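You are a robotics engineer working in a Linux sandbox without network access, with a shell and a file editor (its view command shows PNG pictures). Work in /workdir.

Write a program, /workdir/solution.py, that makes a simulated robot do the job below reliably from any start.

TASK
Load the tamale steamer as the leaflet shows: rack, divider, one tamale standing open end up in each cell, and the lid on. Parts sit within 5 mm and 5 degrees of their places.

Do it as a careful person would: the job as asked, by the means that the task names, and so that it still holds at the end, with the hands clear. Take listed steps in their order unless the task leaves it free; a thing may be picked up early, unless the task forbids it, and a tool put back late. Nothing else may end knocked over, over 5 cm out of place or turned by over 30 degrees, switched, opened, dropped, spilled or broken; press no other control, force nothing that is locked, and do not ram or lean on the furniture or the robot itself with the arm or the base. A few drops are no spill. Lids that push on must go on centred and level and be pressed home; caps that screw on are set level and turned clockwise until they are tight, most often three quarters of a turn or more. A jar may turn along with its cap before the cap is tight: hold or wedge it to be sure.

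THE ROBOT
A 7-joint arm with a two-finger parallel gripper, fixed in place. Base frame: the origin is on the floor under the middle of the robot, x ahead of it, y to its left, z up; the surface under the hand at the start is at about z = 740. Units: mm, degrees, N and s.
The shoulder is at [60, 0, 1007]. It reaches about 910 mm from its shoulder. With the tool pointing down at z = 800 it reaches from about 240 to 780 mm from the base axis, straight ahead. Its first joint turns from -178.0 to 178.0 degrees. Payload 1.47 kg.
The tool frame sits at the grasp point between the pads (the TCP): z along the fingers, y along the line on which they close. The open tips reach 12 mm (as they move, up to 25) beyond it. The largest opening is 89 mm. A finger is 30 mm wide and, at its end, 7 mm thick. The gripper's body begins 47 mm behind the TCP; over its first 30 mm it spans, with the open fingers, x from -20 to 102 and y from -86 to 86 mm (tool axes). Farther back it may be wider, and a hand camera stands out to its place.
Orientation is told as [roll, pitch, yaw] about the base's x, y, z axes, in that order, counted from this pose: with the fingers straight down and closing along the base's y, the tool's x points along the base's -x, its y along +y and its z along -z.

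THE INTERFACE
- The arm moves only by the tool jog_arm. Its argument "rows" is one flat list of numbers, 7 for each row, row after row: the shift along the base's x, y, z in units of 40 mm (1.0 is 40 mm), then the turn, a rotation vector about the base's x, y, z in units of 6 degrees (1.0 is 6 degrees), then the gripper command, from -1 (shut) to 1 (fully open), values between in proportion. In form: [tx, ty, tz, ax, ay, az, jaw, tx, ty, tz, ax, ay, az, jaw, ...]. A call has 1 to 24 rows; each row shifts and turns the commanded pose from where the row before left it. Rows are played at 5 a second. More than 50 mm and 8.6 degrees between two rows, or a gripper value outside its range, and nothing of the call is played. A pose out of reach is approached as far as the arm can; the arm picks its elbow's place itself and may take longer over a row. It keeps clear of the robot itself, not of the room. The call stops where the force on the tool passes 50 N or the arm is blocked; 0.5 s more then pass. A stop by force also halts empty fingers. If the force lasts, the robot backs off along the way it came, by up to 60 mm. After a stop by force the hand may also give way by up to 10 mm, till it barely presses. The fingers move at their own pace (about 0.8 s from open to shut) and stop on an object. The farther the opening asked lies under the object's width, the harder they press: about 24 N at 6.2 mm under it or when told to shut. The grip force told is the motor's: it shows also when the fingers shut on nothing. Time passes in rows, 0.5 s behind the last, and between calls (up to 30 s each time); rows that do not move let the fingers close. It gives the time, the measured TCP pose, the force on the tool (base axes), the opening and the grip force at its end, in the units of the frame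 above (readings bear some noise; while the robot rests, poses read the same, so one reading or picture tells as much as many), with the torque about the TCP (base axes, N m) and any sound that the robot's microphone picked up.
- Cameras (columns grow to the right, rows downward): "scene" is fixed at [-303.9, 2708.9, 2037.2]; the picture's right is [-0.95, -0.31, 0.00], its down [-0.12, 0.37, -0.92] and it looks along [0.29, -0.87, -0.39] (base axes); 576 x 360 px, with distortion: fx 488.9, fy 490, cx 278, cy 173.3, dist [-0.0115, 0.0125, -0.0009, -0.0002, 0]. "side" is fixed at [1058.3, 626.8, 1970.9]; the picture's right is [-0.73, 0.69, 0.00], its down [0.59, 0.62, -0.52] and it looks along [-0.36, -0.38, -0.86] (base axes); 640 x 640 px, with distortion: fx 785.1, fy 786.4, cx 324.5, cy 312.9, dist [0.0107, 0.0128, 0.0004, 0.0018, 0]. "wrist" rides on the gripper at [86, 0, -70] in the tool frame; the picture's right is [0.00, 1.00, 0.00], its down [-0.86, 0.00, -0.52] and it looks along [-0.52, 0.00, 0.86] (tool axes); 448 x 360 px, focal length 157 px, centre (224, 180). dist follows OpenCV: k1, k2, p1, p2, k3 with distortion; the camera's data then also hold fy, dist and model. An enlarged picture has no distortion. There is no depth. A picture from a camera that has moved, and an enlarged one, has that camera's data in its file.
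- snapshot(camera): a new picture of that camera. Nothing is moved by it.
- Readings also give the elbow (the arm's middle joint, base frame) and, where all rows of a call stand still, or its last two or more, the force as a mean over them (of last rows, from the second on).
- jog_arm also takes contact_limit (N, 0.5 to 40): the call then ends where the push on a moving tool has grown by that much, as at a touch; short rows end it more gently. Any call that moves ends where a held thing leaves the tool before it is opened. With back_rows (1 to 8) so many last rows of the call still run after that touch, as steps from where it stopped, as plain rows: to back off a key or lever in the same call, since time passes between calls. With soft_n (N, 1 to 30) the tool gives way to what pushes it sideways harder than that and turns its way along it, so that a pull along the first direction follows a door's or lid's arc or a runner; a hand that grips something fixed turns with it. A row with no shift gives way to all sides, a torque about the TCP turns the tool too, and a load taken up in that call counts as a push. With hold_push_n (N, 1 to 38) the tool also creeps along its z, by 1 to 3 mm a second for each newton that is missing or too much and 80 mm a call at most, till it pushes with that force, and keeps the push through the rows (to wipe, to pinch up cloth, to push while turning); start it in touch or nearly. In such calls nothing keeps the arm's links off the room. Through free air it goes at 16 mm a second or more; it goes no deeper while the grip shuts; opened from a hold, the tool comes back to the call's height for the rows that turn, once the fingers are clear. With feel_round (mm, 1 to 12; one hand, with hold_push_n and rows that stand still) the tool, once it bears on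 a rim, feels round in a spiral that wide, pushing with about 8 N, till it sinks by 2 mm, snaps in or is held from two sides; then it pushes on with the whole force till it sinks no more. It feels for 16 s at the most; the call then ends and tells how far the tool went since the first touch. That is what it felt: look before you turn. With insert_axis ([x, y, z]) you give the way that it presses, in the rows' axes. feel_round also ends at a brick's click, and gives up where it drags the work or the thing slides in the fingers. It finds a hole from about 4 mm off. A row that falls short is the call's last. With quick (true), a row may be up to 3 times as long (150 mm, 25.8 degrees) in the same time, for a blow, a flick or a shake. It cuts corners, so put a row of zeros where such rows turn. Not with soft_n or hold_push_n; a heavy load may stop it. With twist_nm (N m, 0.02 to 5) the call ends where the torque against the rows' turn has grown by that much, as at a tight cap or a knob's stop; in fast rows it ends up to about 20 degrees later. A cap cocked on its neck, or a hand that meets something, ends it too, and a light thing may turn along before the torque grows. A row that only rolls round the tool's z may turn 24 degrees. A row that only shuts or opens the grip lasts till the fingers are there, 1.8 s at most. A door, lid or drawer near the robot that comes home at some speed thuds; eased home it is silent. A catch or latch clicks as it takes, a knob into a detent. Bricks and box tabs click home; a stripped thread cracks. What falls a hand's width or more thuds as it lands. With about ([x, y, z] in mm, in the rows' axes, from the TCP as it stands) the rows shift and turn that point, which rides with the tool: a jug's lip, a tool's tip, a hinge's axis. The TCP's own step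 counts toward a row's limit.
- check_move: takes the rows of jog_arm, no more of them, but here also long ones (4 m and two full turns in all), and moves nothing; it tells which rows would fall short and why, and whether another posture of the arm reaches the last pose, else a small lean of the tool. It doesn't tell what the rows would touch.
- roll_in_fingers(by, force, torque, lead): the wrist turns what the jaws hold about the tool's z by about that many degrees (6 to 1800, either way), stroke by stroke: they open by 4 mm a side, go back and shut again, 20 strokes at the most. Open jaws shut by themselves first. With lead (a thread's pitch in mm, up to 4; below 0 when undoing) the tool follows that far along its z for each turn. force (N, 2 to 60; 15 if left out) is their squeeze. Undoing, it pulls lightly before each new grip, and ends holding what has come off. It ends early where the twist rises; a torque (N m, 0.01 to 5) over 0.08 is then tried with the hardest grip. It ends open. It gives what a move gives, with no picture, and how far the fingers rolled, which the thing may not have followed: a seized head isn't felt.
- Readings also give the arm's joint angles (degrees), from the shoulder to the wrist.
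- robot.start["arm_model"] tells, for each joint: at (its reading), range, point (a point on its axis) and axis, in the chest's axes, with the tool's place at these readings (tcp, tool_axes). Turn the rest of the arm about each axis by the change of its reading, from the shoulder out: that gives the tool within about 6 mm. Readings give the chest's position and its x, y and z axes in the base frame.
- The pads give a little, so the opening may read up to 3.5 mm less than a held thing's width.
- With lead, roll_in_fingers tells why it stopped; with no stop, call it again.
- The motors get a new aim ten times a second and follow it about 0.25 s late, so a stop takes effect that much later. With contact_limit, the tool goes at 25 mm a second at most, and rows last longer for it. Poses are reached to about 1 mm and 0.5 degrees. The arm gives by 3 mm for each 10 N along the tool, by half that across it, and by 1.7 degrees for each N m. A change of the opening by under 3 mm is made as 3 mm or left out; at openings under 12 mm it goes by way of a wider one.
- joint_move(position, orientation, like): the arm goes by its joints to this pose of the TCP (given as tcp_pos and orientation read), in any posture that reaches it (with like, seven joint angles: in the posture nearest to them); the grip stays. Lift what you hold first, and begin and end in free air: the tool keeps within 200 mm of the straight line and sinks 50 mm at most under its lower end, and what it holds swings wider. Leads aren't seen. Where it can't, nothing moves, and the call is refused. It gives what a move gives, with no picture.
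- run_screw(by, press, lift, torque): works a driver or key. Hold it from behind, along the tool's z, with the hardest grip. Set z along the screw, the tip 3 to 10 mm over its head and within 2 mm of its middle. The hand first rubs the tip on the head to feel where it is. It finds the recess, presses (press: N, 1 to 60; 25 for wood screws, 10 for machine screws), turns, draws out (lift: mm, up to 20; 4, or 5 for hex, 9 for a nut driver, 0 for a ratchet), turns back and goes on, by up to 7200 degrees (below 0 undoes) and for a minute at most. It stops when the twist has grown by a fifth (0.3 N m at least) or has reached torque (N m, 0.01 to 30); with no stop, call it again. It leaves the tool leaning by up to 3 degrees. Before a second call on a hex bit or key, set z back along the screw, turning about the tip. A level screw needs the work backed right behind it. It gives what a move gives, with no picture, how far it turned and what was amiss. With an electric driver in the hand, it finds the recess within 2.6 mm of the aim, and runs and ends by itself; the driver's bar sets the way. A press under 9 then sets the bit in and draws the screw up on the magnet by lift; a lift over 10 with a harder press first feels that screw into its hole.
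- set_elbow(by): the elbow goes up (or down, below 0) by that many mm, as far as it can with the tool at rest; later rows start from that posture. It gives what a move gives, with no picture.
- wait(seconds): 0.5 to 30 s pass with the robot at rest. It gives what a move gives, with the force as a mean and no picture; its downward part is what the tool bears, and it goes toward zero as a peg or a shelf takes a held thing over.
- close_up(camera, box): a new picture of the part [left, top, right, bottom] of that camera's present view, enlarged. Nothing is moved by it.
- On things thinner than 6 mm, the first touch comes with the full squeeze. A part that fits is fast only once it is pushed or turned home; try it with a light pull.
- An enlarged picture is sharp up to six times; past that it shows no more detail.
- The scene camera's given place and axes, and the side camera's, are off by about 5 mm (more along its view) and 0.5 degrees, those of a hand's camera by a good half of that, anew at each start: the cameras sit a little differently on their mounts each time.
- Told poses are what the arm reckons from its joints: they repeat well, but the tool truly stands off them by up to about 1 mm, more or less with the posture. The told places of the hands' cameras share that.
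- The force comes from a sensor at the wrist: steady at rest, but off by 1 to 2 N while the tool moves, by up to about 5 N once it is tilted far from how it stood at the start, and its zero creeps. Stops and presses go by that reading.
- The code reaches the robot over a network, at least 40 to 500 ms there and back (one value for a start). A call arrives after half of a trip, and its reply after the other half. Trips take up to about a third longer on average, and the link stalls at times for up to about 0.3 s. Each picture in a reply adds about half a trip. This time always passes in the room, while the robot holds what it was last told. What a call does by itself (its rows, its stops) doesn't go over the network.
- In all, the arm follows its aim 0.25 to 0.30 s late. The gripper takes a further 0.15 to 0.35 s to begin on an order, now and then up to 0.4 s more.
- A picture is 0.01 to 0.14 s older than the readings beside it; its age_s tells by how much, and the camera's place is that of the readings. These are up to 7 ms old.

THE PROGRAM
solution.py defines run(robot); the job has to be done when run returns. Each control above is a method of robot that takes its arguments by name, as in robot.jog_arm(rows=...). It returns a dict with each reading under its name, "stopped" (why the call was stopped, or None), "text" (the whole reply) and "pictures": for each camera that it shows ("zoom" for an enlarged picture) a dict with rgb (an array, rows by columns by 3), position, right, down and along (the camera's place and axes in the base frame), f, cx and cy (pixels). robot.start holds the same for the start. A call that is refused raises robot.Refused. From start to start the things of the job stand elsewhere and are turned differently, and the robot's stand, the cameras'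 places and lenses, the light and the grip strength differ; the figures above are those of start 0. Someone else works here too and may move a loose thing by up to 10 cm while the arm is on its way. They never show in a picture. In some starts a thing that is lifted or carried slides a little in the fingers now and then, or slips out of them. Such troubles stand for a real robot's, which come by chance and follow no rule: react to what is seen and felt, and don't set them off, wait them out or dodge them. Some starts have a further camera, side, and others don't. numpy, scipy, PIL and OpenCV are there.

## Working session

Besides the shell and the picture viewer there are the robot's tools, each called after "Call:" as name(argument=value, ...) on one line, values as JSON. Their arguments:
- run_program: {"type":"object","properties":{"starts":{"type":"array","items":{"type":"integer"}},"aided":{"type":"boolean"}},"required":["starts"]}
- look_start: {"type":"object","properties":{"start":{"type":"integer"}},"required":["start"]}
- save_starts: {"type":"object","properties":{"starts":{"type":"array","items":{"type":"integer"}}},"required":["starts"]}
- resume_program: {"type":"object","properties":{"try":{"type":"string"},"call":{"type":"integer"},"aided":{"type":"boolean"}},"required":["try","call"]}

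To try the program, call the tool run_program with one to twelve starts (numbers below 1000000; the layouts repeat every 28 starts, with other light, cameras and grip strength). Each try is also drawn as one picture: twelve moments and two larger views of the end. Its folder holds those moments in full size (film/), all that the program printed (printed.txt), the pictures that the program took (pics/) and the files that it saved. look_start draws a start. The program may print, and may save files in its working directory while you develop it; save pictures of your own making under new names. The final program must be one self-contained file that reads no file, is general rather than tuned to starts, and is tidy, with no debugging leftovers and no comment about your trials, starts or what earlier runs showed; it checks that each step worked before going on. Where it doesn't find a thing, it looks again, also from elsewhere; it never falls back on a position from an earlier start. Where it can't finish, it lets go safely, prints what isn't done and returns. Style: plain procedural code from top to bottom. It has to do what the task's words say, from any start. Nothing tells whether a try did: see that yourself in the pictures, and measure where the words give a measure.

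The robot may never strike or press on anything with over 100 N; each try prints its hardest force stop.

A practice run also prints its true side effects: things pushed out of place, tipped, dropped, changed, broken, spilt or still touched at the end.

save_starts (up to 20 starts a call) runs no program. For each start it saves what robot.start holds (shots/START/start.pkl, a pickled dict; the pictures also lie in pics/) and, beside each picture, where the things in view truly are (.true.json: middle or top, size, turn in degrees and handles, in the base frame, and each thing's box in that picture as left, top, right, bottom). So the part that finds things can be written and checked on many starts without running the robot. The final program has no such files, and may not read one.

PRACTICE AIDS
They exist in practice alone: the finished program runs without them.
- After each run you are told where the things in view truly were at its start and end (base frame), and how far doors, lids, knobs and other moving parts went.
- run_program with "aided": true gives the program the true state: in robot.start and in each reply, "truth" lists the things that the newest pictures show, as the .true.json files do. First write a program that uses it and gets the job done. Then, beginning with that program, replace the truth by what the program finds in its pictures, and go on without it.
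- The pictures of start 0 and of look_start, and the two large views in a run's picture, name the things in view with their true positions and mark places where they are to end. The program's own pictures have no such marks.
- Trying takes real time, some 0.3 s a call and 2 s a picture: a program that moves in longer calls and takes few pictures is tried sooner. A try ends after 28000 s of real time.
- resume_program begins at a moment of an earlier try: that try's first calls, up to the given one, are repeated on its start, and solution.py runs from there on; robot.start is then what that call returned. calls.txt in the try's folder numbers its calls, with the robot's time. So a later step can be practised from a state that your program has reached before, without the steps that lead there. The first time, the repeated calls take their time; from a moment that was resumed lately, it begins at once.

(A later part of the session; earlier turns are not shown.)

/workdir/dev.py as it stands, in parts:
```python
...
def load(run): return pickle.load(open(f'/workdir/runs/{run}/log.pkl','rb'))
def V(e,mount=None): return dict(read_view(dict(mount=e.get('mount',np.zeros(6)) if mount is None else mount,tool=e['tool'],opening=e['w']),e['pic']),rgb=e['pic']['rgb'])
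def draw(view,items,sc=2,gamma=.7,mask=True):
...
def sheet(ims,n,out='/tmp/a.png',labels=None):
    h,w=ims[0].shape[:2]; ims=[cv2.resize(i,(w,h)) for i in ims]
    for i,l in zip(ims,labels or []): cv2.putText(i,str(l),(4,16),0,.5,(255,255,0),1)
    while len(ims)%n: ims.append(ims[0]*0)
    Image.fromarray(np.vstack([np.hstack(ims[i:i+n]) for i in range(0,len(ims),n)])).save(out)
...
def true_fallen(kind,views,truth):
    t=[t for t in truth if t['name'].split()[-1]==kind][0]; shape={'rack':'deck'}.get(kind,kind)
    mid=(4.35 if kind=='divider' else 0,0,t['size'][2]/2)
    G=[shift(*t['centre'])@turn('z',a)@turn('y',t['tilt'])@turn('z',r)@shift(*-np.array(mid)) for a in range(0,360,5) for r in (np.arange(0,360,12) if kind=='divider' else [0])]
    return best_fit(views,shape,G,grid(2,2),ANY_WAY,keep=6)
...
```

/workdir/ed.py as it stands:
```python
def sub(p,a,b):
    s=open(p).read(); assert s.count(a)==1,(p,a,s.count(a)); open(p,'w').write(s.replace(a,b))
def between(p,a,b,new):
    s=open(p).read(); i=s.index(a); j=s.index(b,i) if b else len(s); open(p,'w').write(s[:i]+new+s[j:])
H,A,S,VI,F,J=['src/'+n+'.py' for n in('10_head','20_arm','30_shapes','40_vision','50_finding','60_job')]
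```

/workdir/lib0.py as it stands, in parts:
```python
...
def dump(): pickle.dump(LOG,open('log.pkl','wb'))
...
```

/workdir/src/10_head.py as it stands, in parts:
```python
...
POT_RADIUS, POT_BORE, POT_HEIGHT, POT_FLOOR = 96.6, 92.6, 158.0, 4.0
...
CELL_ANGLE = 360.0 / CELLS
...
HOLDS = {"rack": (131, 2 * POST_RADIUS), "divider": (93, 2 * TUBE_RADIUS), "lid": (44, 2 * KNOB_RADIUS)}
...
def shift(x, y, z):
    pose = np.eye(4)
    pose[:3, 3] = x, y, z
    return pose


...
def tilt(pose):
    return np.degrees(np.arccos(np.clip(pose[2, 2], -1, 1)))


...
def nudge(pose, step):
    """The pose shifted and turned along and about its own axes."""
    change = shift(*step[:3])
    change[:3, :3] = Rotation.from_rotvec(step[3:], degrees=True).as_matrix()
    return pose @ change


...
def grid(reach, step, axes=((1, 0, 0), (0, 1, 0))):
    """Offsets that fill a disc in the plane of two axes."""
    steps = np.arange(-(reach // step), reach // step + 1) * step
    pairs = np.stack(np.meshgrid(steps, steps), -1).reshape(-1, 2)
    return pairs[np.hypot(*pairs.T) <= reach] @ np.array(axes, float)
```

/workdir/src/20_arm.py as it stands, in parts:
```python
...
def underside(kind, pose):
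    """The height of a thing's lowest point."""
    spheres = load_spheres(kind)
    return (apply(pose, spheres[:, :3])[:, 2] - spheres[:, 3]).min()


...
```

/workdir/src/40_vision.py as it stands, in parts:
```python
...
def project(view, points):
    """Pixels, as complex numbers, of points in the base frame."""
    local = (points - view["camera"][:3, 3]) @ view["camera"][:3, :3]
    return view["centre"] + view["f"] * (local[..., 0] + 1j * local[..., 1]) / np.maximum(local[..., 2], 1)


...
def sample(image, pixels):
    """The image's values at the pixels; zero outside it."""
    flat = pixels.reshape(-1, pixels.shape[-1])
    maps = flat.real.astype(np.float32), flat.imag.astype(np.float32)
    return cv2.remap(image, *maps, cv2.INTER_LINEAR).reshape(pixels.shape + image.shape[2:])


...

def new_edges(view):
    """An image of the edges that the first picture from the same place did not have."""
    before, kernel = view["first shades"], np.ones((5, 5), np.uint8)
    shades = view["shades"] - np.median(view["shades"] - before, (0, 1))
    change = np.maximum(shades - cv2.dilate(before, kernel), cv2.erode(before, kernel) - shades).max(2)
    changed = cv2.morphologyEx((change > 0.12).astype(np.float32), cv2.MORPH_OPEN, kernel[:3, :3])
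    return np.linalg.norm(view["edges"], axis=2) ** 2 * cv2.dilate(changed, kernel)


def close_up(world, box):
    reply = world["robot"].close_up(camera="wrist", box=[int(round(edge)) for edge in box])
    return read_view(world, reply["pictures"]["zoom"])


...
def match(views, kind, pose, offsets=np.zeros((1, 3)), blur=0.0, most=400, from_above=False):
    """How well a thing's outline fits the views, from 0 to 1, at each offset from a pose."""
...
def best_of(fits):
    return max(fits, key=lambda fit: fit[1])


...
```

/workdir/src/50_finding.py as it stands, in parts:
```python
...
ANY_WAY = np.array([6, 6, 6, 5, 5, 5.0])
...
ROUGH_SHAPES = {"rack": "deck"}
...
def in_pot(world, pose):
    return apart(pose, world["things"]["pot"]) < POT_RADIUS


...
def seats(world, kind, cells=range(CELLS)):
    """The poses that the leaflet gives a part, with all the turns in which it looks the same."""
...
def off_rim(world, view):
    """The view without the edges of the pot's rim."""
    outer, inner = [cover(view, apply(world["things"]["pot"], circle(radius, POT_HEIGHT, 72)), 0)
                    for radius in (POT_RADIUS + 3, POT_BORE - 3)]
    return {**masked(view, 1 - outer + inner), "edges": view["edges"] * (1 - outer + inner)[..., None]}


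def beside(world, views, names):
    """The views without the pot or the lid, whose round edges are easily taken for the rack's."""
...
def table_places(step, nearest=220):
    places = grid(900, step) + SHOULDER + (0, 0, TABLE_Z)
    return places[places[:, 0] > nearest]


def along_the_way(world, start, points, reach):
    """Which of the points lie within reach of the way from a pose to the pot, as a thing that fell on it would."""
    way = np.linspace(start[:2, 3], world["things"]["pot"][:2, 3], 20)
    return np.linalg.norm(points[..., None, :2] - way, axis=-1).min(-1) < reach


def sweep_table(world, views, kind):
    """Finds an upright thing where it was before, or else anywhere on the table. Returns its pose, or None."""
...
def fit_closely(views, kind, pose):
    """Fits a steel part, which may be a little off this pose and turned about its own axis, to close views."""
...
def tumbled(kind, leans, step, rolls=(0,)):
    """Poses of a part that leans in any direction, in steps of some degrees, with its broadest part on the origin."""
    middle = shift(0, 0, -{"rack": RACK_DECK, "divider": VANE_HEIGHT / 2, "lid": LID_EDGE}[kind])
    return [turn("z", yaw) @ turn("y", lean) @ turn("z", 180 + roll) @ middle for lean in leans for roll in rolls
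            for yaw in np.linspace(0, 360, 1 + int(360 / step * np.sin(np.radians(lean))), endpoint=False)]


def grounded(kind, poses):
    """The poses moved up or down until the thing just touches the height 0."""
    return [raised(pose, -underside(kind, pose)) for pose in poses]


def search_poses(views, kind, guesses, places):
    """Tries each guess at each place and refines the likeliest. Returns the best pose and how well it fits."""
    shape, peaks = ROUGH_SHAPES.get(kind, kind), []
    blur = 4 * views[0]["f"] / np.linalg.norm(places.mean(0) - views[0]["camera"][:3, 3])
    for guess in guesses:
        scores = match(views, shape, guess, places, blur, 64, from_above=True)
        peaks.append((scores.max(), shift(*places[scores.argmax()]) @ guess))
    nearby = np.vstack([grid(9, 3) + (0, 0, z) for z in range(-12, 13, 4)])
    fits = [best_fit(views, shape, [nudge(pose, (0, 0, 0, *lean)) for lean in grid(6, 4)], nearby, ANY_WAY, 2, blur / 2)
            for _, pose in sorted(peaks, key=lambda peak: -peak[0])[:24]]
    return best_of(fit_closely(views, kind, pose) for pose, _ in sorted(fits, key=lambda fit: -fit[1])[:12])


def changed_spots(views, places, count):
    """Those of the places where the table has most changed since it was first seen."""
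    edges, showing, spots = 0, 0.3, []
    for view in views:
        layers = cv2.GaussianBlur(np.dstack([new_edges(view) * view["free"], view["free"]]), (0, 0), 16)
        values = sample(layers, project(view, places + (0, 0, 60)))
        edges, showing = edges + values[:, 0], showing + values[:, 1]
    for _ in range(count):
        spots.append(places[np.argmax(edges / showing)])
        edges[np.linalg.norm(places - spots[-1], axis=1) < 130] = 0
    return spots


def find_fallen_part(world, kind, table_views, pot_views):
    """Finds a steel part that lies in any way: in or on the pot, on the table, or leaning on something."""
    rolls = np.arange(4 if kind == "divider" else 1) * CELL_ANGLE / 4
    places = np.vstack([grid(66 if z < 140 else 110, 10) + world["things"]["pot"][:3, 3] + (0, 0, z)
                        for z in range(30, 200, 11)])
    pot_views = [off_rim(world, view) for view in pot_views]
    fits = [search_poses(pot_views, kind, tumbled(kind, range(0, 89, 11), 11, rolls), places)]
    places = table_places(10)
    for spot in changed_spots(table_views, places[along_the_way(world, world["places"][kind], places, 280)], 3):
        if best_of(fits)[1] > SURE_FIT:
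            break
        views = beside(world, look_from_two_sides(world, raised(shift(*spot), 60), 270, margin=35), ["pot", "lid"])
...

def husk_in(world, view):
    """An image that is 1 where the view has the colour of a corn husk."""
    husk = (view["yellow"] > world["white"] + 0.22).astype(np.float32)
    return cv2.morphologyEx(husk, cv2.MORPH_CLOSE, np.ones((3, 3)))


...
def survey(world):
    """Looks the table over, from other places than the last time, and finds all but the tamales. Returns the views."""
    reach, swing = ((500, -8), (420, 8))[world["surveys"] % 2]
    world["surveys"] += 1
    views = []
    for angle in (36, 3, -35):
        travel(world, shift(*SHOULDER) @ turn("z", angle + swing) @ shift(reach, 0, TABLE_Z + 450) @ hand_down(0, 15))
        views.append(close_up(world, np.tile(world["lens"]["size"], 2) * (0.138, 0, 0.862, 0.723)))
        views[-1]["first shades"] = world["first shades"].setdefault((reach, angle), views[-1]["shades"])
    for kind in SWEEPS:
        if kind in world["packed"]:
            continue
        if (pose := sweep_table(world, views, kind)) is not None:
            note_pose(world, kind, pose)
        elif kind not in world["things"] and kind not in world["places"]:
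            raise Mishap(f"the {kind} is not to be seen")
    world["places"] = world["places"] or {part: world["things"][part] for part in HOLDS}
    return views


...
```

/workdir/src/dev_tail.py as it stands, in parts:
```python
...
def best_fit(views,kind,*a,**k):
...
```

```bash
cd /workdir && export OMP_NUM_THREADS=1 OPENBLAS_NUM_THREADS=1; cat > cases.py <<'EOF'
exec(open('/workdir/dev.py').read())
import os
def cases():
    """(run, kind, survey idx, pot idx, [spot idx pairs]) for the first search after each fall."""
    out=[]
    for d in sorted(glob.glob('/workdir/runs/0*')):
        run=d.split('/')[-1]
        if not os.path.exists(d+'/log.pkl') or not os.path.exists(d+'/trace.txt') or 'search ' not in open(d+'/trace.txt').read(): continue
        L=load(run); seen=set()
        for i,e in enumerate(L):
            if e['tag'].startswith('look_from_two_sides<look_into_pot') and L[i-1]['tag'].startswith('survey'):
                for kind in HOLDS:
                    if kind in e['things']: continue
                    t=[t for x in L[i-3:i+4] for t in x['truth'] or [] if t['name'].endswith(kind)]
                    if not t: continue
                    key=(kind,tuple(np.round(np.array(t[0]['centre'])/15)))
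                    if key in seen: continue
                    seen.add(key); j=i+2; spots=[]
                    while j+1<len(L) and 'find_fallen_part' in L[j]['tag'] and 'find_fallen_part' in L[j+1]['tag']: spots.append((j,j+1)); j+=2
                    out.append(dict(run=run,kind=kind,survey=L[i-3:i],pot=L[i:i+2],spots=[(L[a],L[b]) for a,b in spots],truth=t[0],i=i,first=L[:6]))
    return out
if __name__=='__main__':
    C=cases(); pickle.dump(C,open('/tmp/cases.pkl','wb'))
    for k,c in enumerate(C): print(k,c['run'],c['i'],c['kind'],c['truth']['centre'],c['truth']['tilt'],'d',round(np.linalg.norm(c['pot'][0]['things']['pot'][:2,3]-c['truth']['centre'][:2])),len(c['spots']))
EOF
python3 cases.py
```

```text
0 018_start10 18 rack [476.0, -236.0, 786.0] 125 d 239 1
1 018_start10 29 rack [498.0, -72.0, 949.0] 0 d 85 3
2 018_start3 22 rack [548.0, -173.0, 786.0] 125 d 291 1
3 018_start3 38 rack [502.0, -202.0, 786.0] 125 d 332 1
4 018_start3 54 rack [506.0, -177.0, 786.0] 125 d 307 1
5 018_start3 65 rack [608.0, 87.0, 949.0] 11 d 25 0
6 018_start3 79 divider [585.0, -274.0, 797.0] 162 d 386 1
7 018_start3 93 divider [612.0, 87.0, 951.0] 6 d 24 0
8 018_start4 18 rack [572.0, -136.0, 786.0] 125 d 280 1
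9 018_start4 42 rack [520.0, -126.0, 786.0] 125 d 258 1
10 018_start4 66 rack [472.0, -129.0, 786.0] 125 d 261 1
11 018_start4 90 rack [457.0, -118.0, 786.0] 125 d 250 1
12 018_start9 18 rack [577.0, -269.0, 786.0] 125 d 268 1
13 018_start9 34 rack [544.0, -257.0, 786.0] 125 d 259 1
14 018_start9 50 rack [510.0, -236.0, 786.0] 125 d 247 1
15 018_start9 61 rack [585.0, -3.0, 818.0] 0 d 2 0
16 018_start9 72 divider [289.0, -142.0, 56.0] 148 d 328 2
17 020_start30 27 rack [423.0, 5.0, 818.0] 0 d 3 0
18 020_start38 20 rack [457.0, 0.0, 818.0] 0 d 0 0
19 024_start56 23 divider [625.0, -362.0, 791.0] 146 d 445 1
20 024_start56 40 lid [530.0, 52.0, 922.0] 13 d 19 0
21 024_start57 30 divider [579.0, 5.0, 900.0] 49 d 4 3
22 024_start58 23 divider [435.0, 4.0, 904.0] 73 d 12 3
23 024_start58 59 divider [476.0, 85.0, 913.0] 90 d 94 1
24 024_start58 107 divider [496.0, 113.0, 912.0] 95 d 127 1
25 024_start59 18 rack [579.0, -81.0, 841.0] 44 d 197 1
26 024_start59 34 divider [602.0, 60.0, 953.0] 5 d 54 0
27 024_start59 52 lid [584.0, -20.0, 839.0] 72 d 137 1
28 024_start60 18 rack [162.0, -177.0, 665.0] 99 d 448 0
29 024_start61 23 divider [643.0, -23.0, 822.0] 90 d 172 1
30 024_start62 30 divider [630.0, -295.0, 792.0] 146 d 371 1
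31 024_start62 47 lid [512.0, -23.0, 920.0] 9 d 74 0
32 024_start63 18 rack [518.0, -211.0, 837.0] 27 d 208 1
```

```bash
cd /workdir && export OMP_NUM_THREADS=1 OPENBLAS_NUM_THREADS=1; cat > /tmp/t.py <<'EOF'
exec(open('/workdir/dev.py').read())
C=pickle.load(open('/tmp/cases.pkl','rb')); ims=[];lab=[]
for k in (21,22,23,27,29,1):
    c=C[k]; kind=c['kind']; w=dict(things=c['pot'][1]['things']); shape=ROUGH_SHAPES.get(kind,kind)
    pv=[V(e) for e in c['pot']]; sv=[V(e) for e in c['survey']]; cv=[V(e) for e in c['spots'][0]]
    P,q=true_fallen(kind,pv+cv,[c['truth']]); c['P']=P
    f=lambda vs:round(float(match(vs,shape,P)[0]),2)
    print(k,kind,'tilt',round(tilt(P)),c['truth']['tilt'],'pot',f(pv),f([off_rim(w,v) for v in pv]),'close',f(cv),f(beside(w,cv,['pot'])),'survey',f(sv),'all',f(pv+cv+sv))
    ims+=[draw(v,[(shape,P)],sc=1,mask=False) for v in (pv[0],cv[0],cv[1],sv[1])]; lab+=[k]*4
sheet([cv2.resize(i,(336,270)) for i in ims],4,labels=lab)
EOF
python3 /tmp/t.py
```

```text
21 divider tilt 50 49 pot 0.6 0.6 close 0.28 0.08 survey 0.48 all 0.55
22 divider tilt 74 73 pot 0.6 0.62 close 0.31 0.0 survey 0.38 all 0.54
23 divider tilt 90 90 pot 0.59 0.58 close 0.47 0.34 survey 0.52 all 0.57
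27 lid tilt 71 72 pot 0.33 0.3 close 0.54 0.51 survey 0.44 all 0.49
29 divider tilt 90 90 pot 0.33 0.33 close 0.51 0.5 survey 0.5 all 0.49
1 rack tilt 1 0 pot 0.7 0.7 close 0.3 0.22 survey 0.8 all 0.67
```

View /tmp/a.png

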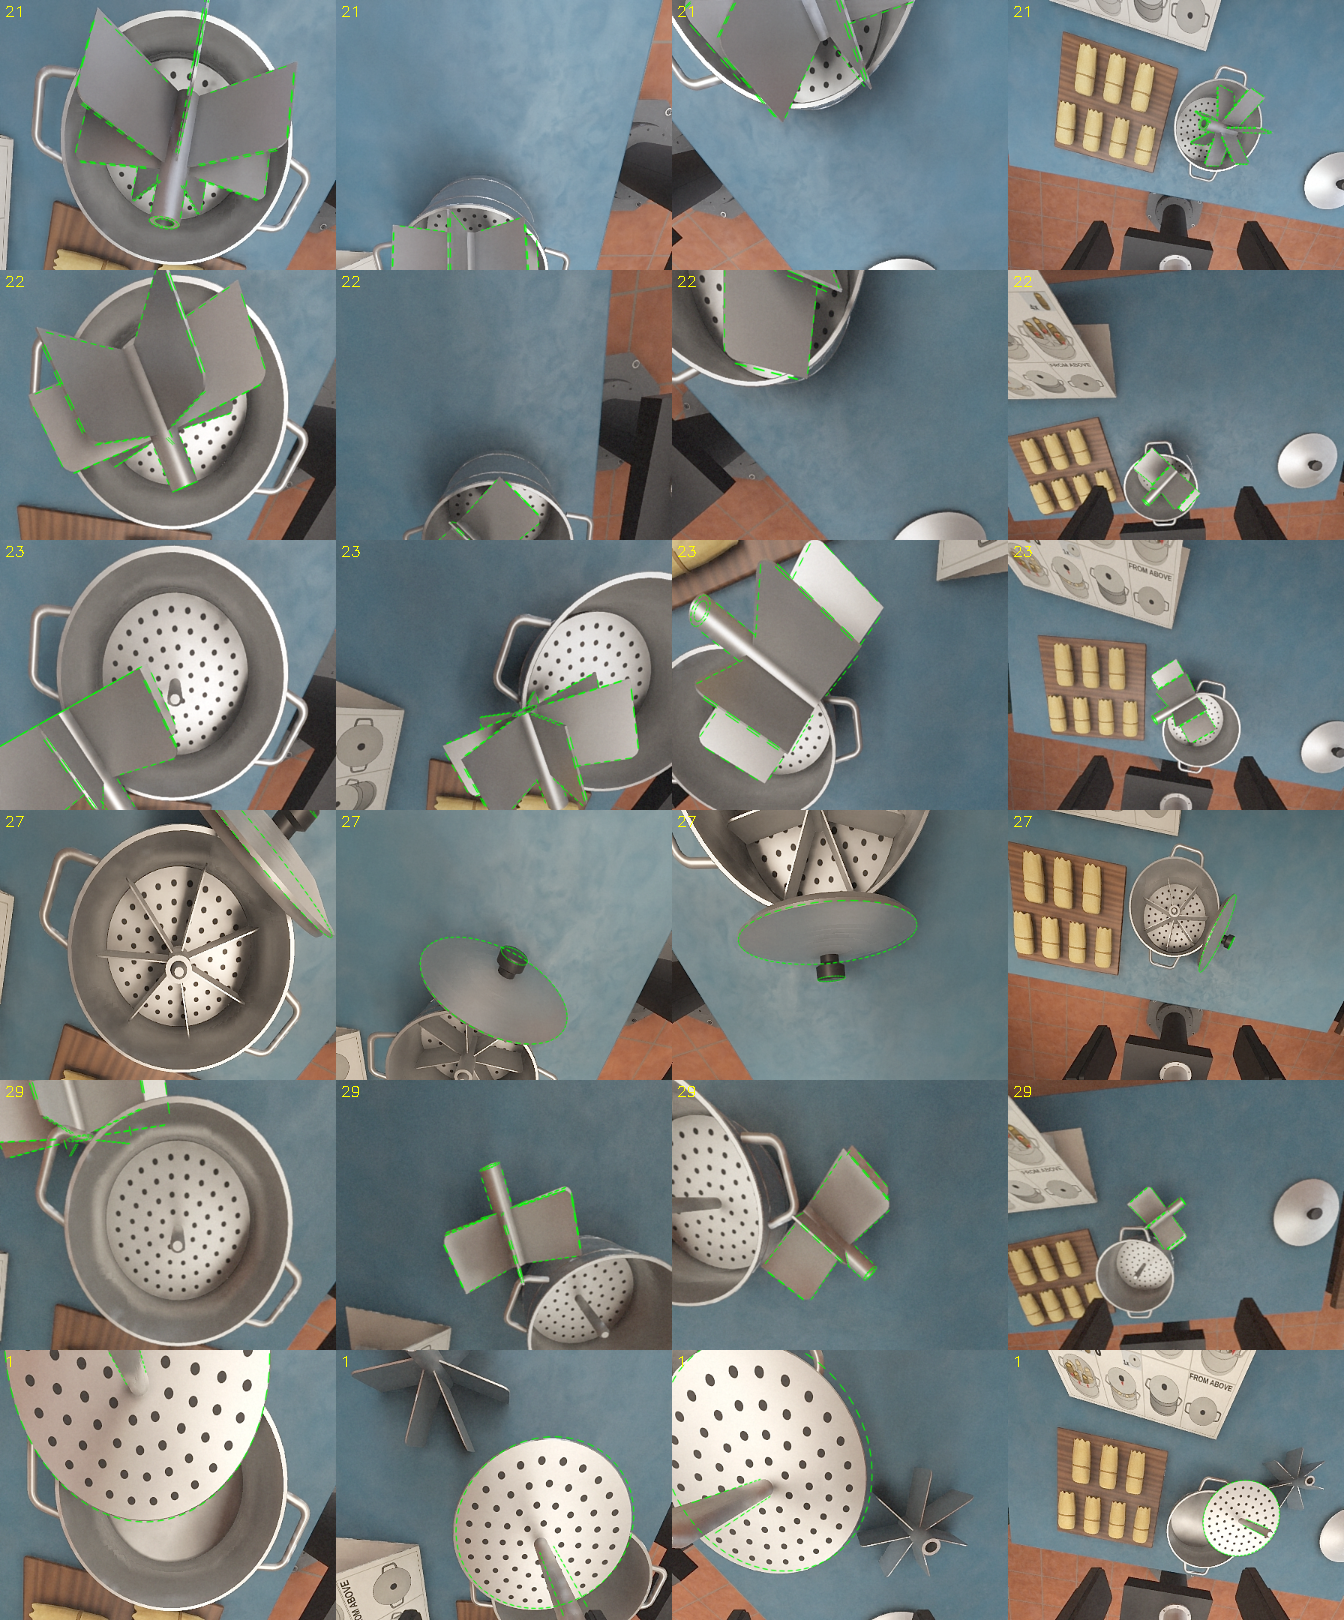

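```bash
cd /workdir && export OMP_NUM_THREADS=1 OPENBLAS_NUM_THREADS=1; cat > /tmp/t.py <<'EOF'
exec(open('/workdir/dev.py').read())
C=pickle.load(open('/tmp/cases.pkl','rb')); out=[]
for k,c in enumerate(C):
    if k in (16,28,3,4,10,11,13,14): continue
    kind=c['kind']; shape=ROUGH_SHAPES.get(kind,kind)
    pv=[V(e) for e in c['pot']]; sv=[V(e) for e in c['survey']]; cv=[V(e) for e in c['spots'][0]] if c['spots'] else []
    P,q=true_fallen(kind,pv+sv,[c['truth']]); c['P']=P; c['k']=k; out.append(c)
    f=lambda vs:round(float(match(vs,shape,P)[0]),2) if vs else None
    print(k,kind,'tilt',round(tilt(P)),c['truth']['tilt'],'pot',f(pv),'close',f(cv),'survey',f(sv),'z',round(P[2,3]),'under',round(underside(kind,P)))
pickle.dump(out,open('/workdir/cases.pkl','wb'))
EOF
python3 /tmp/t.py
```

```text
0 rack tilt 126 125 pot 0.17 close 0.63 survey 0.62 z 829 under 739
1 rack tilt 1 0 pot 0.69 close 0.29 survey 0.81 z 874 under 874
2 rack tilt 126 125 pot 0.07 close 0.61 survey 0.7 z 829 under 739
5 rack tilt 12 11 pot 0.83 close None survey 0.76 z 876 under 858
6 divider tilt 162 162 pot 0.0 close 0.62 survey 0.59 z 849 under 740
7 divider tilt 6 6 pot 0.7 close None survey 0.53 z 895 under 885
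8 rack tilt 124 125 pot 0.14 close 0.43 survey 0.64 z 825 under 738
9 rack tilt 126 125 pot 0.2 close 0.44 survey 0.56 z 830 under 739
12 rack tilt 126 125 pot 0.38 close 0.56 survey 0.54 z 829 under 738
15 rack tilt 0 0 pot 0.81 close None survey 0.6 z 741 under 740
17 rack tilt 0 0 pot 0.81 close None survey 0.64 z 742 under 742
18 rack tilt 0 0 pot 0.82 close None survey 0.48 z 739 under 739
19 divider tilt 145 146 pot 0.0 close 0.49 survey 0.38 z 835 under 736
20 lid tilt 13 13 pot 0.79 close None survey 0.69 z 898 under 877
21 divider tilt 49 49 pot 0.57 close 0.31 survey 0.53 z 866 under 806
22 divider tilt 74 73 pot 0.61 close 0.3 survey 0.38 z 884 under 800
23 divider tilt 90 90 pot 0.58 close 0.43 survey 0.54 z 910 under 823
24 divider tilt 96 95 pot 0.56 close 0.43 survey 0.49 z 918 under 827
25 rack tilt 45 44 pot 0.39 close 0.47 survey 0.76 z 786 under 725
26 divider tilt 4 5 pot 0.59 close None survey 0.52 z 897 under 891
27 lid tilt 70 72 pot 0.33 close 0.27 survey 0.5 z 830 under 738
29 divider tilt 90 90 pot 0.34 close 0.46 survey 0.57 z 818 under 737
30 divider tilt 146 146 pot 0.0 close 0.46 survey 0.51 z 836 under 739
31 lid tilt 10 9 pot 0.68 close None survey 0.78 z 894 under 878
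32 rack tilt 27 27 pot 0.3 close 0.7 survey 0.7 z 770 under 732
```

```bash
cd /workdir && export OMP_NUM_THREADS=1 OPENBLAS_NUM_THREADS=1; cat > exp.py <<'EOF'
exec(open('/workdir/dev.py').read())
C=pickle.load(open('/workdir/cases.pkl','rb'))
def prep(c):
    sv=[V(e) for e in c['survey']]
    for v,e in zip(sv,c['survey']):
        f=min(c['first'],key=lambda x:np.linalg.norm(x['tool'][:3,3]-e['tool'][:3,3])); v['first shades']=V(f)['shades']
    w=dict(things=c['pot'][1]['things'],places={k:c['first'][5]['things'][k] for k in HOLDS})
    return w,sv,[V(e) for e in c['pot']]
def err(kind,P,T):
    m=shift(0,0,30); return np.linalg.norm((P@m-T@m)[:3,3]),np.degrees(np.arccos(np.clip(P[:3,2]@T[:3,2],-1,1)))
def changes(view):
    before, kernel = view["first shades"], np.ones((5, 5), np.uint8)
    shades = view["shades"] - np.median(view["shades"] - before, (0, 1))
    change = np.maximum(shades - cv2.dilate(before, kernel), cv2.erode(before, kernel) - shades).max(2)
    changed = cv2.morphologyEx((change > 0.12).astype(np.float32), cv2.MORPH_OPEN, kernel[:3, :3])
    return cv2.dilate(changed, kernel)
EOF
cat > /tmp/t.py <<'EOF'
exec(open('/workdir/exp.py').read())
ims=[];lab=[]
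for c in C:
    if c['k'] not in (1,6,21,22,24,25,27,29,31,32,19,8): continue
    w,sv,pv=prep(c); v=max(sv,key=lambda v:-abs(project(v,c['P'][:3,3])-(224+150j)))
    e=np.linalg.norm(v['edges'],axis=2); ch=changes(v); im=np.dstack([e,e*ch,e*ch+.25*ch]); ims.append((255*im.clip(0,1)).astype(np.uint8)); lab.append(c['k'])
sheet(ims,4,labels=lab)
EOF
python3 /tmp/t.py
```

```text
(no output)
```

View /tmp/a.png

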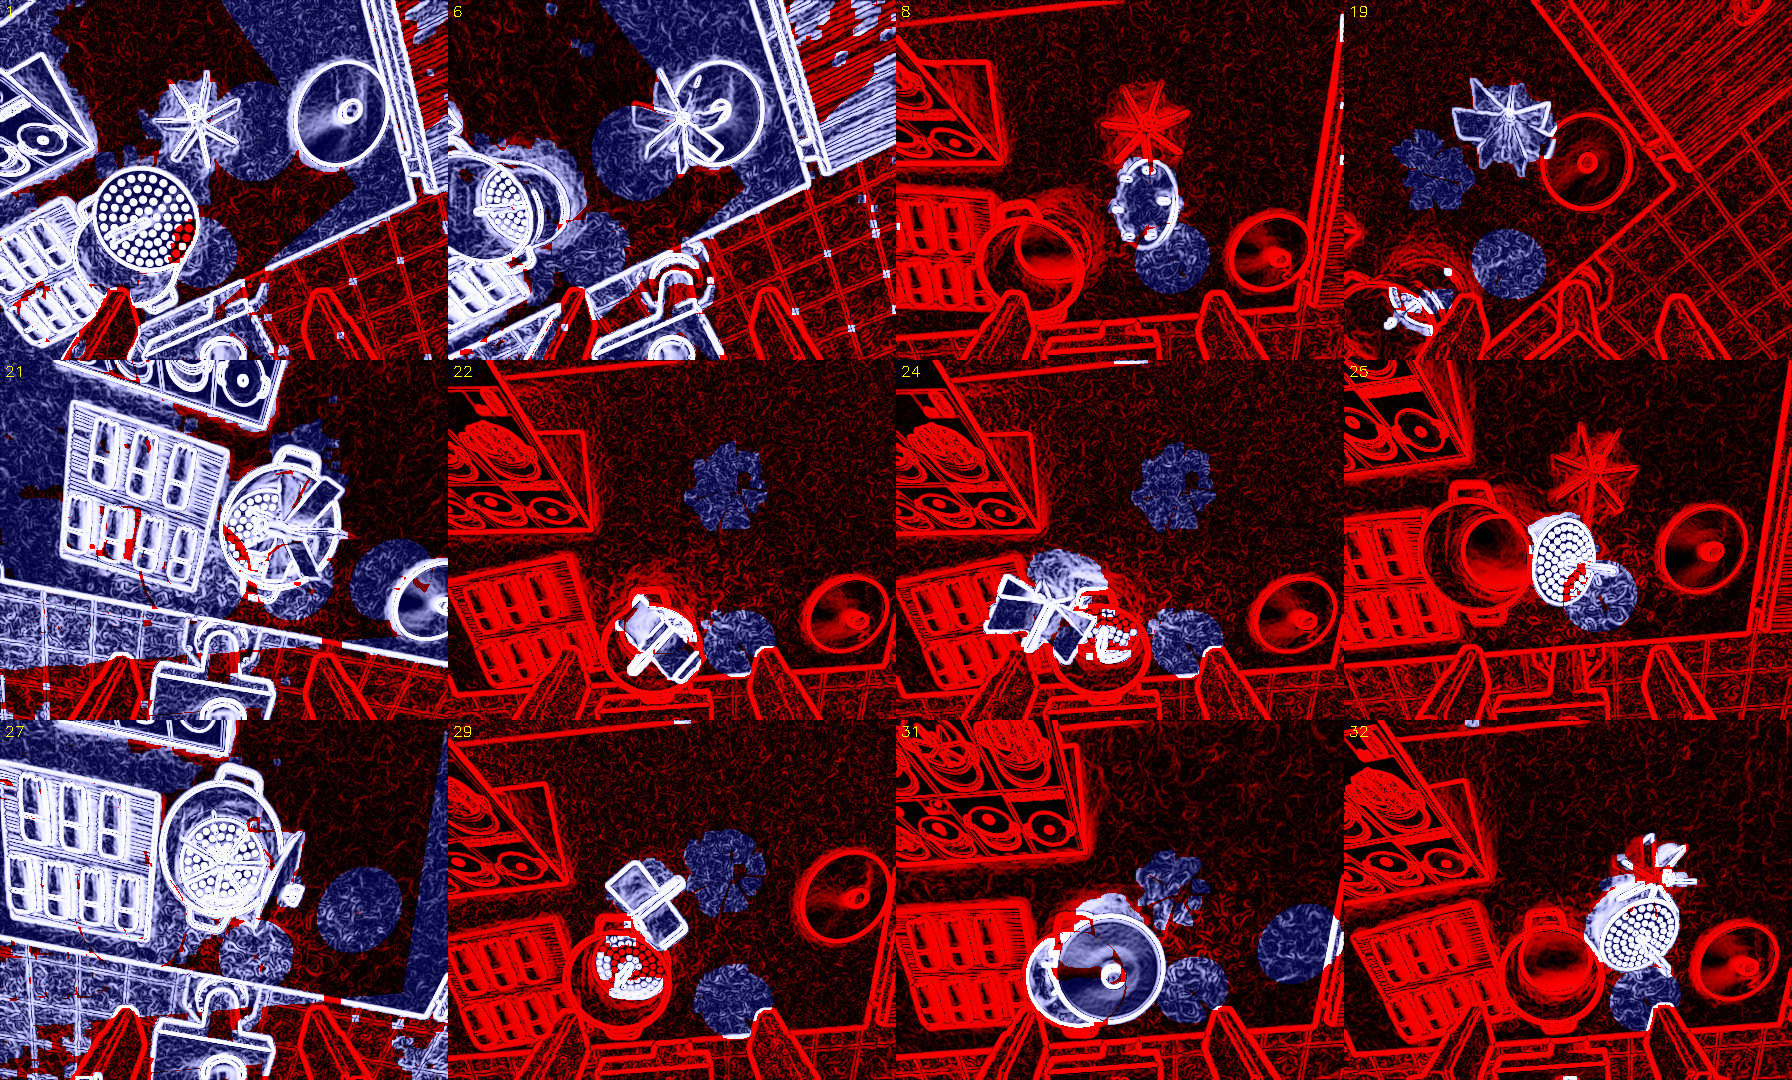

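```bash
cd /workdir && export OMP_NUM_THREADS=1 OPENBLAS_NUM_THREADS=1; cat > /tmp/t.py <<'EOF'
exec(open('/workdir/dev.py').read())
C=pickle.load(open('/workdir/cases.pkl','rb'))
for c in C:
    L=load(c['run']); c['first']=[e for e in L if e['tag'].startswith('survey')][:6]
pickle.dump(C,open('/workdir/cases.pkl','wb'))
EOF
python3 /tmp/t.py; cat > /tmp/t.py <<'EOF'
exec(open('/workdir/exp.py').read())
def only_changes(v): return {**v,'edges':v['edges']*changes(v)[...,None],'layers':{}}
def coarse(views,kind,guesses,places,mm):
    shape=ROUGH_SHAPES.get(kind,kind); peaks=[]
    blur=mm*views[0]['f']/np.linalg.norm(places.mean(0)-views[0]['camera'][:3,3])
    for g in guesses:
        s=match(views,shape,g,places,blur,64,from_above=True); peaks.append((s.max(),shift(*places[s.argmax()])@g))
    return sorted(peaks,key=lambda p:-p[0])
for c in C[int(sys.argv[1])::2]:
    w,sv,pv=prep(c); kind=c['kind']; T=c['P']; cv=[only_changes(v) for v in sv]
    rolls=np.arange(4 if kind=='divider' else 1)*CELL_ANGLE/4
    onpot=underside(kind,T)>760 or in_pot(w,T); out=[]
    for mm,extra in ((4,0),(6,0),(4,1)):
        t0=time.time()
        if onpot:
            places=np.vstack([grid(66 if z<140 else 120,10)+w['things']['pot'][:3,3]+(0,0,z) for z in range(30,200,11)]); G=tumbled(kind,range(0,100,11),11,rolls)
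        else:
            pl=table_places(10); spot=changed_spots(beside(w,sv,['pot']),pl[along_the_way(w,w['places'][kind],pl,280)],3); spot=min(spot,key=lambda s:np.linalg.norm(s[:2]-T[:2,3]))
            places=spot+grid(130,8); G=grounded(kind,tumbled(kind,range(0,177,11),11,rolls))
        P=coarse(cv+([off_rim(w,v) for v in pv] if extra and onpot else []),kind,G,places,mm) if not(extra and not onpot) else P
        r=[i for i,(s,p) in enumerate(P) if err(kind,p,T)[0]<20 and err(kind,p,T)[1]<17]
        out.append((r[0] if r else None,round(time.time()-t0)))
    print(c['k'],kind,round(tilt(T)),'pot' if onpot else 'table',out,flush=True)
EOF
(python3 /tmp/t.py 0 > /tmp/o0 & python3 /tmp/t.py 1 > /tmp/o1; wait); sort -n /tmp/o0 /tmp/o1
```

```text
0 rack 126 table [(0, 2), (0, 2), (0, 0)]
1 rack 1 pot [(0, 5), (0, 5), (0, 9)]
2 rack 126 table [(0, 2), (0, 2), (0, 0)]
5 rack 12 pot [(0, 5), (0, 5), (0, 9)]
6 divider 162 table [(0, 11), (0, 11), (0, 0)]
7 divider 6 pot [(0, 22), (0, 21), (0, 37)]
8 rack 124 table [(0, 2), (0, 2), (0, 0)]
9 rack 126 table [(0, 2), (0, 2), (0, 0)]
12 rack 126 table [(0, 2), (0, 2), (0, 0)]
15 rack 0 pot [(0, 4), (0, 5), (0, 8)]
17 rack 0 pot [(0, 5), (0, 4), (0, 8)]
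18 rack 0 pot [(1, 5), (1, 4), (0, 8)]
19 divider 145 table [(0, 11), (1, 11), (1, 0)]
20 lid 13 pot [(0, 4), (0, 4), (0, 8)]
21 divider 49 pot [(1, 21), (4, 21), (0, 37)]
22 divider 74 pot [(92, 22), (88, 20), (39, 38)]
23 divider 90 pot [(2, 20), (7, 20), (7, 34)]
24 divider 96 pot [(8, 21), (12, 22), (20, 36)]
25 rack 45 table [(0, 2), (0, 2), (0, 0)]
26 divider 4 pot [(0, 21), (0, 22), (0, 42)]
27 lid 70 table [(1, 2), (1, 2), (1, 0)]
29 divider 90 table [(0, 13), (0, 12), (0, 0)]
30 divider 146 table [(3, 12), (5, 12), (5, 0)]
31 lid 10 pot [(0, 5), (0, 5), (0, 9)]
32 rack 27 table [(0, 2), (0, 2), (0, 0)]
```

```bash
cd /workdir && export OMP_NUM_THREADS=1 OPENBLAS_NUM_THREADS=1; cp -r src /tmp/src_before_fallen; cat > /tmp/e.py <<'EOF'
exec(open('/workdir/ed.py').read())
between(VI,"def new_edges(view):","def close_up(",'''def only_changes(view):
    """The view without the edges that the first picture from the same place had, too."""
    before, kernel = view["first shades"], np.ones((5, 5), np.uint8)
    shades = view["shades"] - np.median(view["shades"] - before, (0, 1))
    change = np.maximum(shades - cv2.dilate(before, kernel), cv2.erode(before, kernel) - shades).max(2)
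    changed = cv2.morphologyEx((change > 0.12).astype(np.float32), cv2.MORPH_OPEN, kernel[:3, :3])
    return {**view, "edges": view["edges"] * cv2.dilate(changed, kernel)[..., None], "layers": {}}


''')
between(F,"def search_poses(","def husk_in(",'''def search_poses(views, kind, guesses, places):
    """Tries each guess at each place and refines the likeliest. Returns the best pose and how well it fits."""
    shape, peaks = ROUGH_SHAPES.get(kind, kind), []
    for guess in guesses:
        scores = match(views, shape, guess, places, 2.0, 64, from_above=True)
        peaks.append((scores.max(), shift(*places[scores.argmax()]) @ guess))
    nearby = np.vstack([grid(9, 3) + (0, 0, z) for z in range(-12, 13, 4)])
    steps = [(0, 0, 0, *lean[:2], roll) for lean in grid(6, 4) for roll in ((-4, 4) if kind == "divider" else (0,))]
    return best_of(best_fit(views, shape, [nudge(pose, step) for step in steps], nearby, ANY_WAY, 2, 1.0)
                   for _, pose in sorted(peaks, key=lambda peak: -peak[0])[:100])


def changed_places(views, places):
    """Those of the places where the table has most changed since it was first seen."""
    edges, showing = 0, 0.3
    for view in views:
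        layers = np.dstack([np.linalg.norm(view["edges"], axis=2) ** 2 * view["free"], view["free"]])
        values = sample(cv2.GaussianBlur(layers, (0, 0), 16), project(view, places + (0, 0, 60)))
        edges, showing = edges + values[:, 0], showing + values[:, 1]
    return places[np.argsort(-edges / showing)[:1200]]


def find_fallen_part(world, kind, views):
    """Finds a steel part that lies in any way: in or on the pot, on the table, or leaning on something."""
    views, rolls = [only_changes(view) for view in views], np.arange(4 if kind == "divider" else 1) * CELL_ANGLE / 4
    pot, places = world["things"]["pot"][:3, 3], table_places(9)
    places = places[along_the_way(world, world["places"][kind], places, 300)]
    on_table = changed_places(views, places[np.linalg.norm(places - pot, axis=1) > POT_RADIUS + 10])
    on_pot = np.vstack([grid(66 if z < 140 else 120, 10) + pot + (0, 0, z) for z in range(30, 200, 11)])
    pose, quality = best_of([
        search_poses(views, kind, tumbled(kind, range(0, 100, 11), 11, rolls), on_pot),
        search_poses(views, kind, grounded(kind, tumbled(kind, range(0, 177, 11), 11, rolls)), on_table)])
    print(quality)
    return pose


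''')
EOF
python3 /tmp/e.py; cat > /tmp/t.py <<'EOF'
exec(open('/workdir/exp.py').read())
_s=search_poses; R=[]
def search_poses(*a): R.append(_s(*a)); return R[-1]
_print=print
def print(*a,**k): pass
for c in C[int(sys.argv[1])::2]:
    w,sv,pv=prep(c); kind=c['kind']; T=c['P']; t0=time.time(); R.clear()
    P=find_fallen_part(w,kind,sv)
    _print(c['k'],kind,round(tilt(T)),'true q %.2f'%match([only_changes(v) for v in sv],ROUGH_SHAPES.get(kind,kind),T)[0],[('%.2f'%q,np.round(err(kind,p,T)).tolist()) for p,q in R],'OK' if max(err(kind,P,T))<8 else 'BAD',round(time.time()-t0),flush=True)
EOF
(python3 /tmp/t.py 0 > /tmp/o0 & python3 /tmp/t.py 1 > /tmp/o1; wait); sort -n /tmp/o0 /tmp/o1
```

```text
0 rack 126 true q 0.52 [('0.16', [163.0, 29.0]), ('0.53', [1.0, 0.0])] OK 17
1 rack 1 true q 0.78 [('0.79', [1.0, 0.0]), ('0.35', [48.0, 153.0])] OK 17
2 rack 126 true q 0.68 [('0.38', [374.0, 116.0]), ('0.67', [0.0, 0.0])] OK 17
5 rack 12 true q 0.70 [('0.72', [1.0, 0.0]), ('0.21', [156.0, 91.0])] OK 18
6 divider 162 true q 0.56 [('0.28', [511.0, 125.0]), ('0.56', [1.0, 1.0])] OK 74
7 divider 6 true q 0.46 [('0.49', [3.0, 0.0]), ('0.25', [131.0, 156.0])] OK 70
8 rack 124 true q 0.63 [('0.12', [162.0, 81.0]), ('0.62', [2.0, 1.0])] OK 16
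9 rack 126 true q 0.54 [('0.13', [172.0, 41.0]), ('0.55', [0.0, 0.0])] OK 17
12 rack 126 true q 0.53 [('0.12', [293.0, 80.0]), ('0.54', [1.0, 1.0])] OK 16
15 rack 0 true q 0.31 [('0.32', [2.0, 0.0]), ('0.14', [110.0, 121.0])] OK 16
17 rack 0 true q 0.34 [('0.35', [1.0, 1.0]), ('0.19', [106.0, 113.0])] OK 17
18 rack 0 true q 0.25 [('0.26', [4.0, 1.0]), ('0.20', [112.0, 116.0])] OK 17
19 divider 145 true q 0.38 [('0.22', [467.0, 87.0]), ('0.37', [3.0, 3.0])] OK 72
20 lid 13 true q 0.63 [('0.64', [1.0, 1.0]), ('0.21', [127.0, 94.0])] OK 16
21 divider 49 true q 0.48 [('0.49', [1.0, 0.0]), ('0.22', [120.0, 56.0])] OK 68
22 divider 74 true q 0.32 [('0.39', [5.0, 2.0]), ('0.21', [104.0, 100.0])] OK 71
23 divider 90 true q 0.50 [('0.50', [1.0, 0.0]), ('0.31', [76.0, 95.0])] OK 66
24 divider 96 true q 0.48 [('0.54', [3.0, 1.0]), ('0.29', [71.0, 91.0])] OK 68
25 rack 45 true q 0.69 [('0.17', [115.0, 91.0]), ('0.71', [1.0, 0.0])] OK 17
26 divider 4 true q 0.43 [('0.47', [2.0, 0.0]), ('0.19', [160.0, 133.0])] OK 70
27 lid 70 true q 0.45 [('0.27', [143.0, 120.0]), ('0.45', [0.0, 1.0])] OK 14
29 divider 90 true q 0.55 [('0.22', [201.0, 126.0]), ('0.56', [1.0, 1.0])] OK 65
30 divider 146 true q 0.49 [('0.22', [400.0, 88.0]), ('0.52', [6.0, 4.0])] OK 65
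31 lid 10 true q 0.73 [('0.75', [2.0, 1.0]), ('0.29', [144.0, 106.0])] OK 15
32 rack 27 true q 0.70 [('0.23', [147.0, 63.0]), ('0.71', [0.0, 1.0])] OK 16
```

```bash
cd /workdir && export OMP_NUM_THREADS=1 OPENBLAS_NUM_THREADS=1; cat > /tmp/t.py <<'EOF'
exec(open('/workdir/exp.py').read())
_b=best_of; Q=[]
def best_of(f): r=_b(f); Q.append(r[1]); return r
for c in C:
    w,sv,pv=prep(c); kind=c['kind']; T=c['P']; w['things']={k:v for k,v in w['things'].items() if k!=kind}
    p=sweep_table(w,sv,kind); 
    r={k:round(fit_closely(pv,k,seats(w,k)[0])[1],2) for k in HOLDS}
    print(c['k'],kind,round(tilt(T)),'sweep %.2f'%Q[-1],p is not None and np.round(err(kind,p,T)).tolist(),'seat',{k:float(v) for k,v in r.items()},c['pot'][0]['packed'])
EOF
python3 /tmp/t.py; grep -h "fit sweep_table \(div\|deck\|lid\)" runs/02[03]*/trace.txt | awk '{k[$3]=k[$3]" "$5} END{for(i in k) print i,k[i]}' | python3 -c "
import sys
for l in sys.stdin:
    a=l.split(); v=sorted(map(float,a[1:])); print(a[0],v[:12],v[len(v)//2])"
```

```text
0 rack 126 sweep 0.33 False seat {'rack': 0.14000000059604645, 'divider': -0.09000000357627869, 'lid': 0.27000001072883606} []
1 rack 1 sweep 0.34 False seat {'rack': 0.10999999940395355, 'divider': 0.019999999552965164, 'lid': 0.2800000011920929} []
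2 rack 126 sweep 0.34 False seat {'rack': 0.1599999964237213, 'divider': -0.07000000029802322, 'lid': 0.27000001072883606} []
5 rack 12 sweep 0.36 False seat {'rack': 0.09000000357627869, 'divider': 0.029999999329447746, 'lid': 0.25999999046325684} []
6 divider 162 sweep 0.22 False seat {'rack': 0.7900000214576721, 'divider': -0.07000000029802322, 'lid': 0.28999999165534973} ['rack']
7 divider 6 sweep 0.23 False seat {'rack': 0.49000000953674316, 'divider': 0.019999999552965164, 'lid': 0.23999999463558197} ['rack']
8 rack 124 sweep 0.34 False seat {'rack': 0.12999999523162842, 'divider': -0.07000000029802322, 'lid': 0.28999999165534973} []
9 rack 126 sweep 0.30 False seat {'rack': 0.12999999523162842, 'divider': -0.07000000029802322, 'lid': 0.28999999165534973} []
12 rack 126 sweep 0.34 False seat {'rack': 0.10999999940395355, 'divider': -0.07999999821186066, 'lid': 0.2800000011920929} []
15 rack 0 sweep 0.37 False seat {'rack': 0.7699999809265137, 'divider': -0.10999999940395355, 'lid': 0.30000001192092896} []
17 rack 0 sweep 0.38 False seat {'rack': 0.7599999904632568, 'divider': -0.10000000149011612, 'lid': 0.33000001311302185} []
18 rack 0 sweep 0.35 False seat {'rack': 0.7799999713897705, 'divider': -0.09000000357627869, 'lid': 0.30000001192092896} []
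19 divider 145 sweep 0.17 False seat {'rack': 0.6800000071525574, 'divider': -0.05999999865889549, 'lid': 0.27000001072883606} ['rack']
20 lid 13 sweep 0.30 False seat {'rack': 0.03999999910593033, 'divider': 0.0, 'lid': 0.49000000953674316} ['rack', 'divider']
21 divider 49 sweep 0.23 False seat {'rack': 0.2199999988079071, 'divider': 0.14000000059604645, 'lid': 0.1899999976158142} ['rack']
22 divider 74 sweep 0.23 False seat {'rack': 0.07999999821186066, 'divider': 0.10000000149011612, 'lid': 0.20999999344348907} ['rack']
23 divider 90 sweep 0.21 False seat {'rack': 0.5199999809265137, 'divider': -0.03999999910593033, 'lid': 0.28999999165534973} ['rack']
24 divider 96 sweep 0.21 False seat {'rack': 0.7099999785423279, 'divider': -0.05999999865889549, 'lid': 0.28999999165534973} ['rack']
25 rack 45 sweep 0.34 False seat {'rack': 0.10999999940395355, 'divider': -0.09000000357627869, 'lid': 0.27000001072883606} []
26 divider 4 sweep 0.21 False seat {'rack': 0.5899999737739563, 'divider': 0.009999999776482582, 'lid': 0.20999999344348907} ['rack']
27 lid 70 sweep 0.33 False seat {'rack': 0.550000011920929, 'divider': 0.5699999928474426, 'lid': 0.30000001192092896} ['rack', 'divider']
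29 divider 90 sweep 0.22 False seat {'rack': 0.7799999713897705, 'divider': -0.05000000074505806, 'lid': 0.25999999046325684} ['rack']
30 divider 146 sweep 0.22 False seat {'rack': 0.7699999809265137, 'divider': -0.07000000029802322, 'lid': 0.28999999165534973} ['rack']
31 lid 10 sweep 0.36 False seat {'rack': 0.14000000059604645, 'divider': 0.17000000178813934, 'lid': 0.27000001072883606} ['rack', 'divider']
32 rack 27 sweep 0.37 False seat {'rack': 0.14000000059604645, 'divider': -0.09000000357627869, 'lid': 0.27000001072883606} []
divider [0.54, 0.55, 0.55, 0.55, 0.55, 0.56, 0.57, 0.57, 0.57, 0.58, 0.58, 0.58] 0.59
lid [0.35, 0.35, 0.35, 0.35, 0.36, 0.36, 0.38, 0.38, 0.38, 0.39, 0.39, 0.39] 0.81
deck [0.35, 0.36, 0.37, 0.37, 0.37, 0.38, 0.38, 0.38, 0.39, 0.4, 0.43, 0.44] 0.84
```

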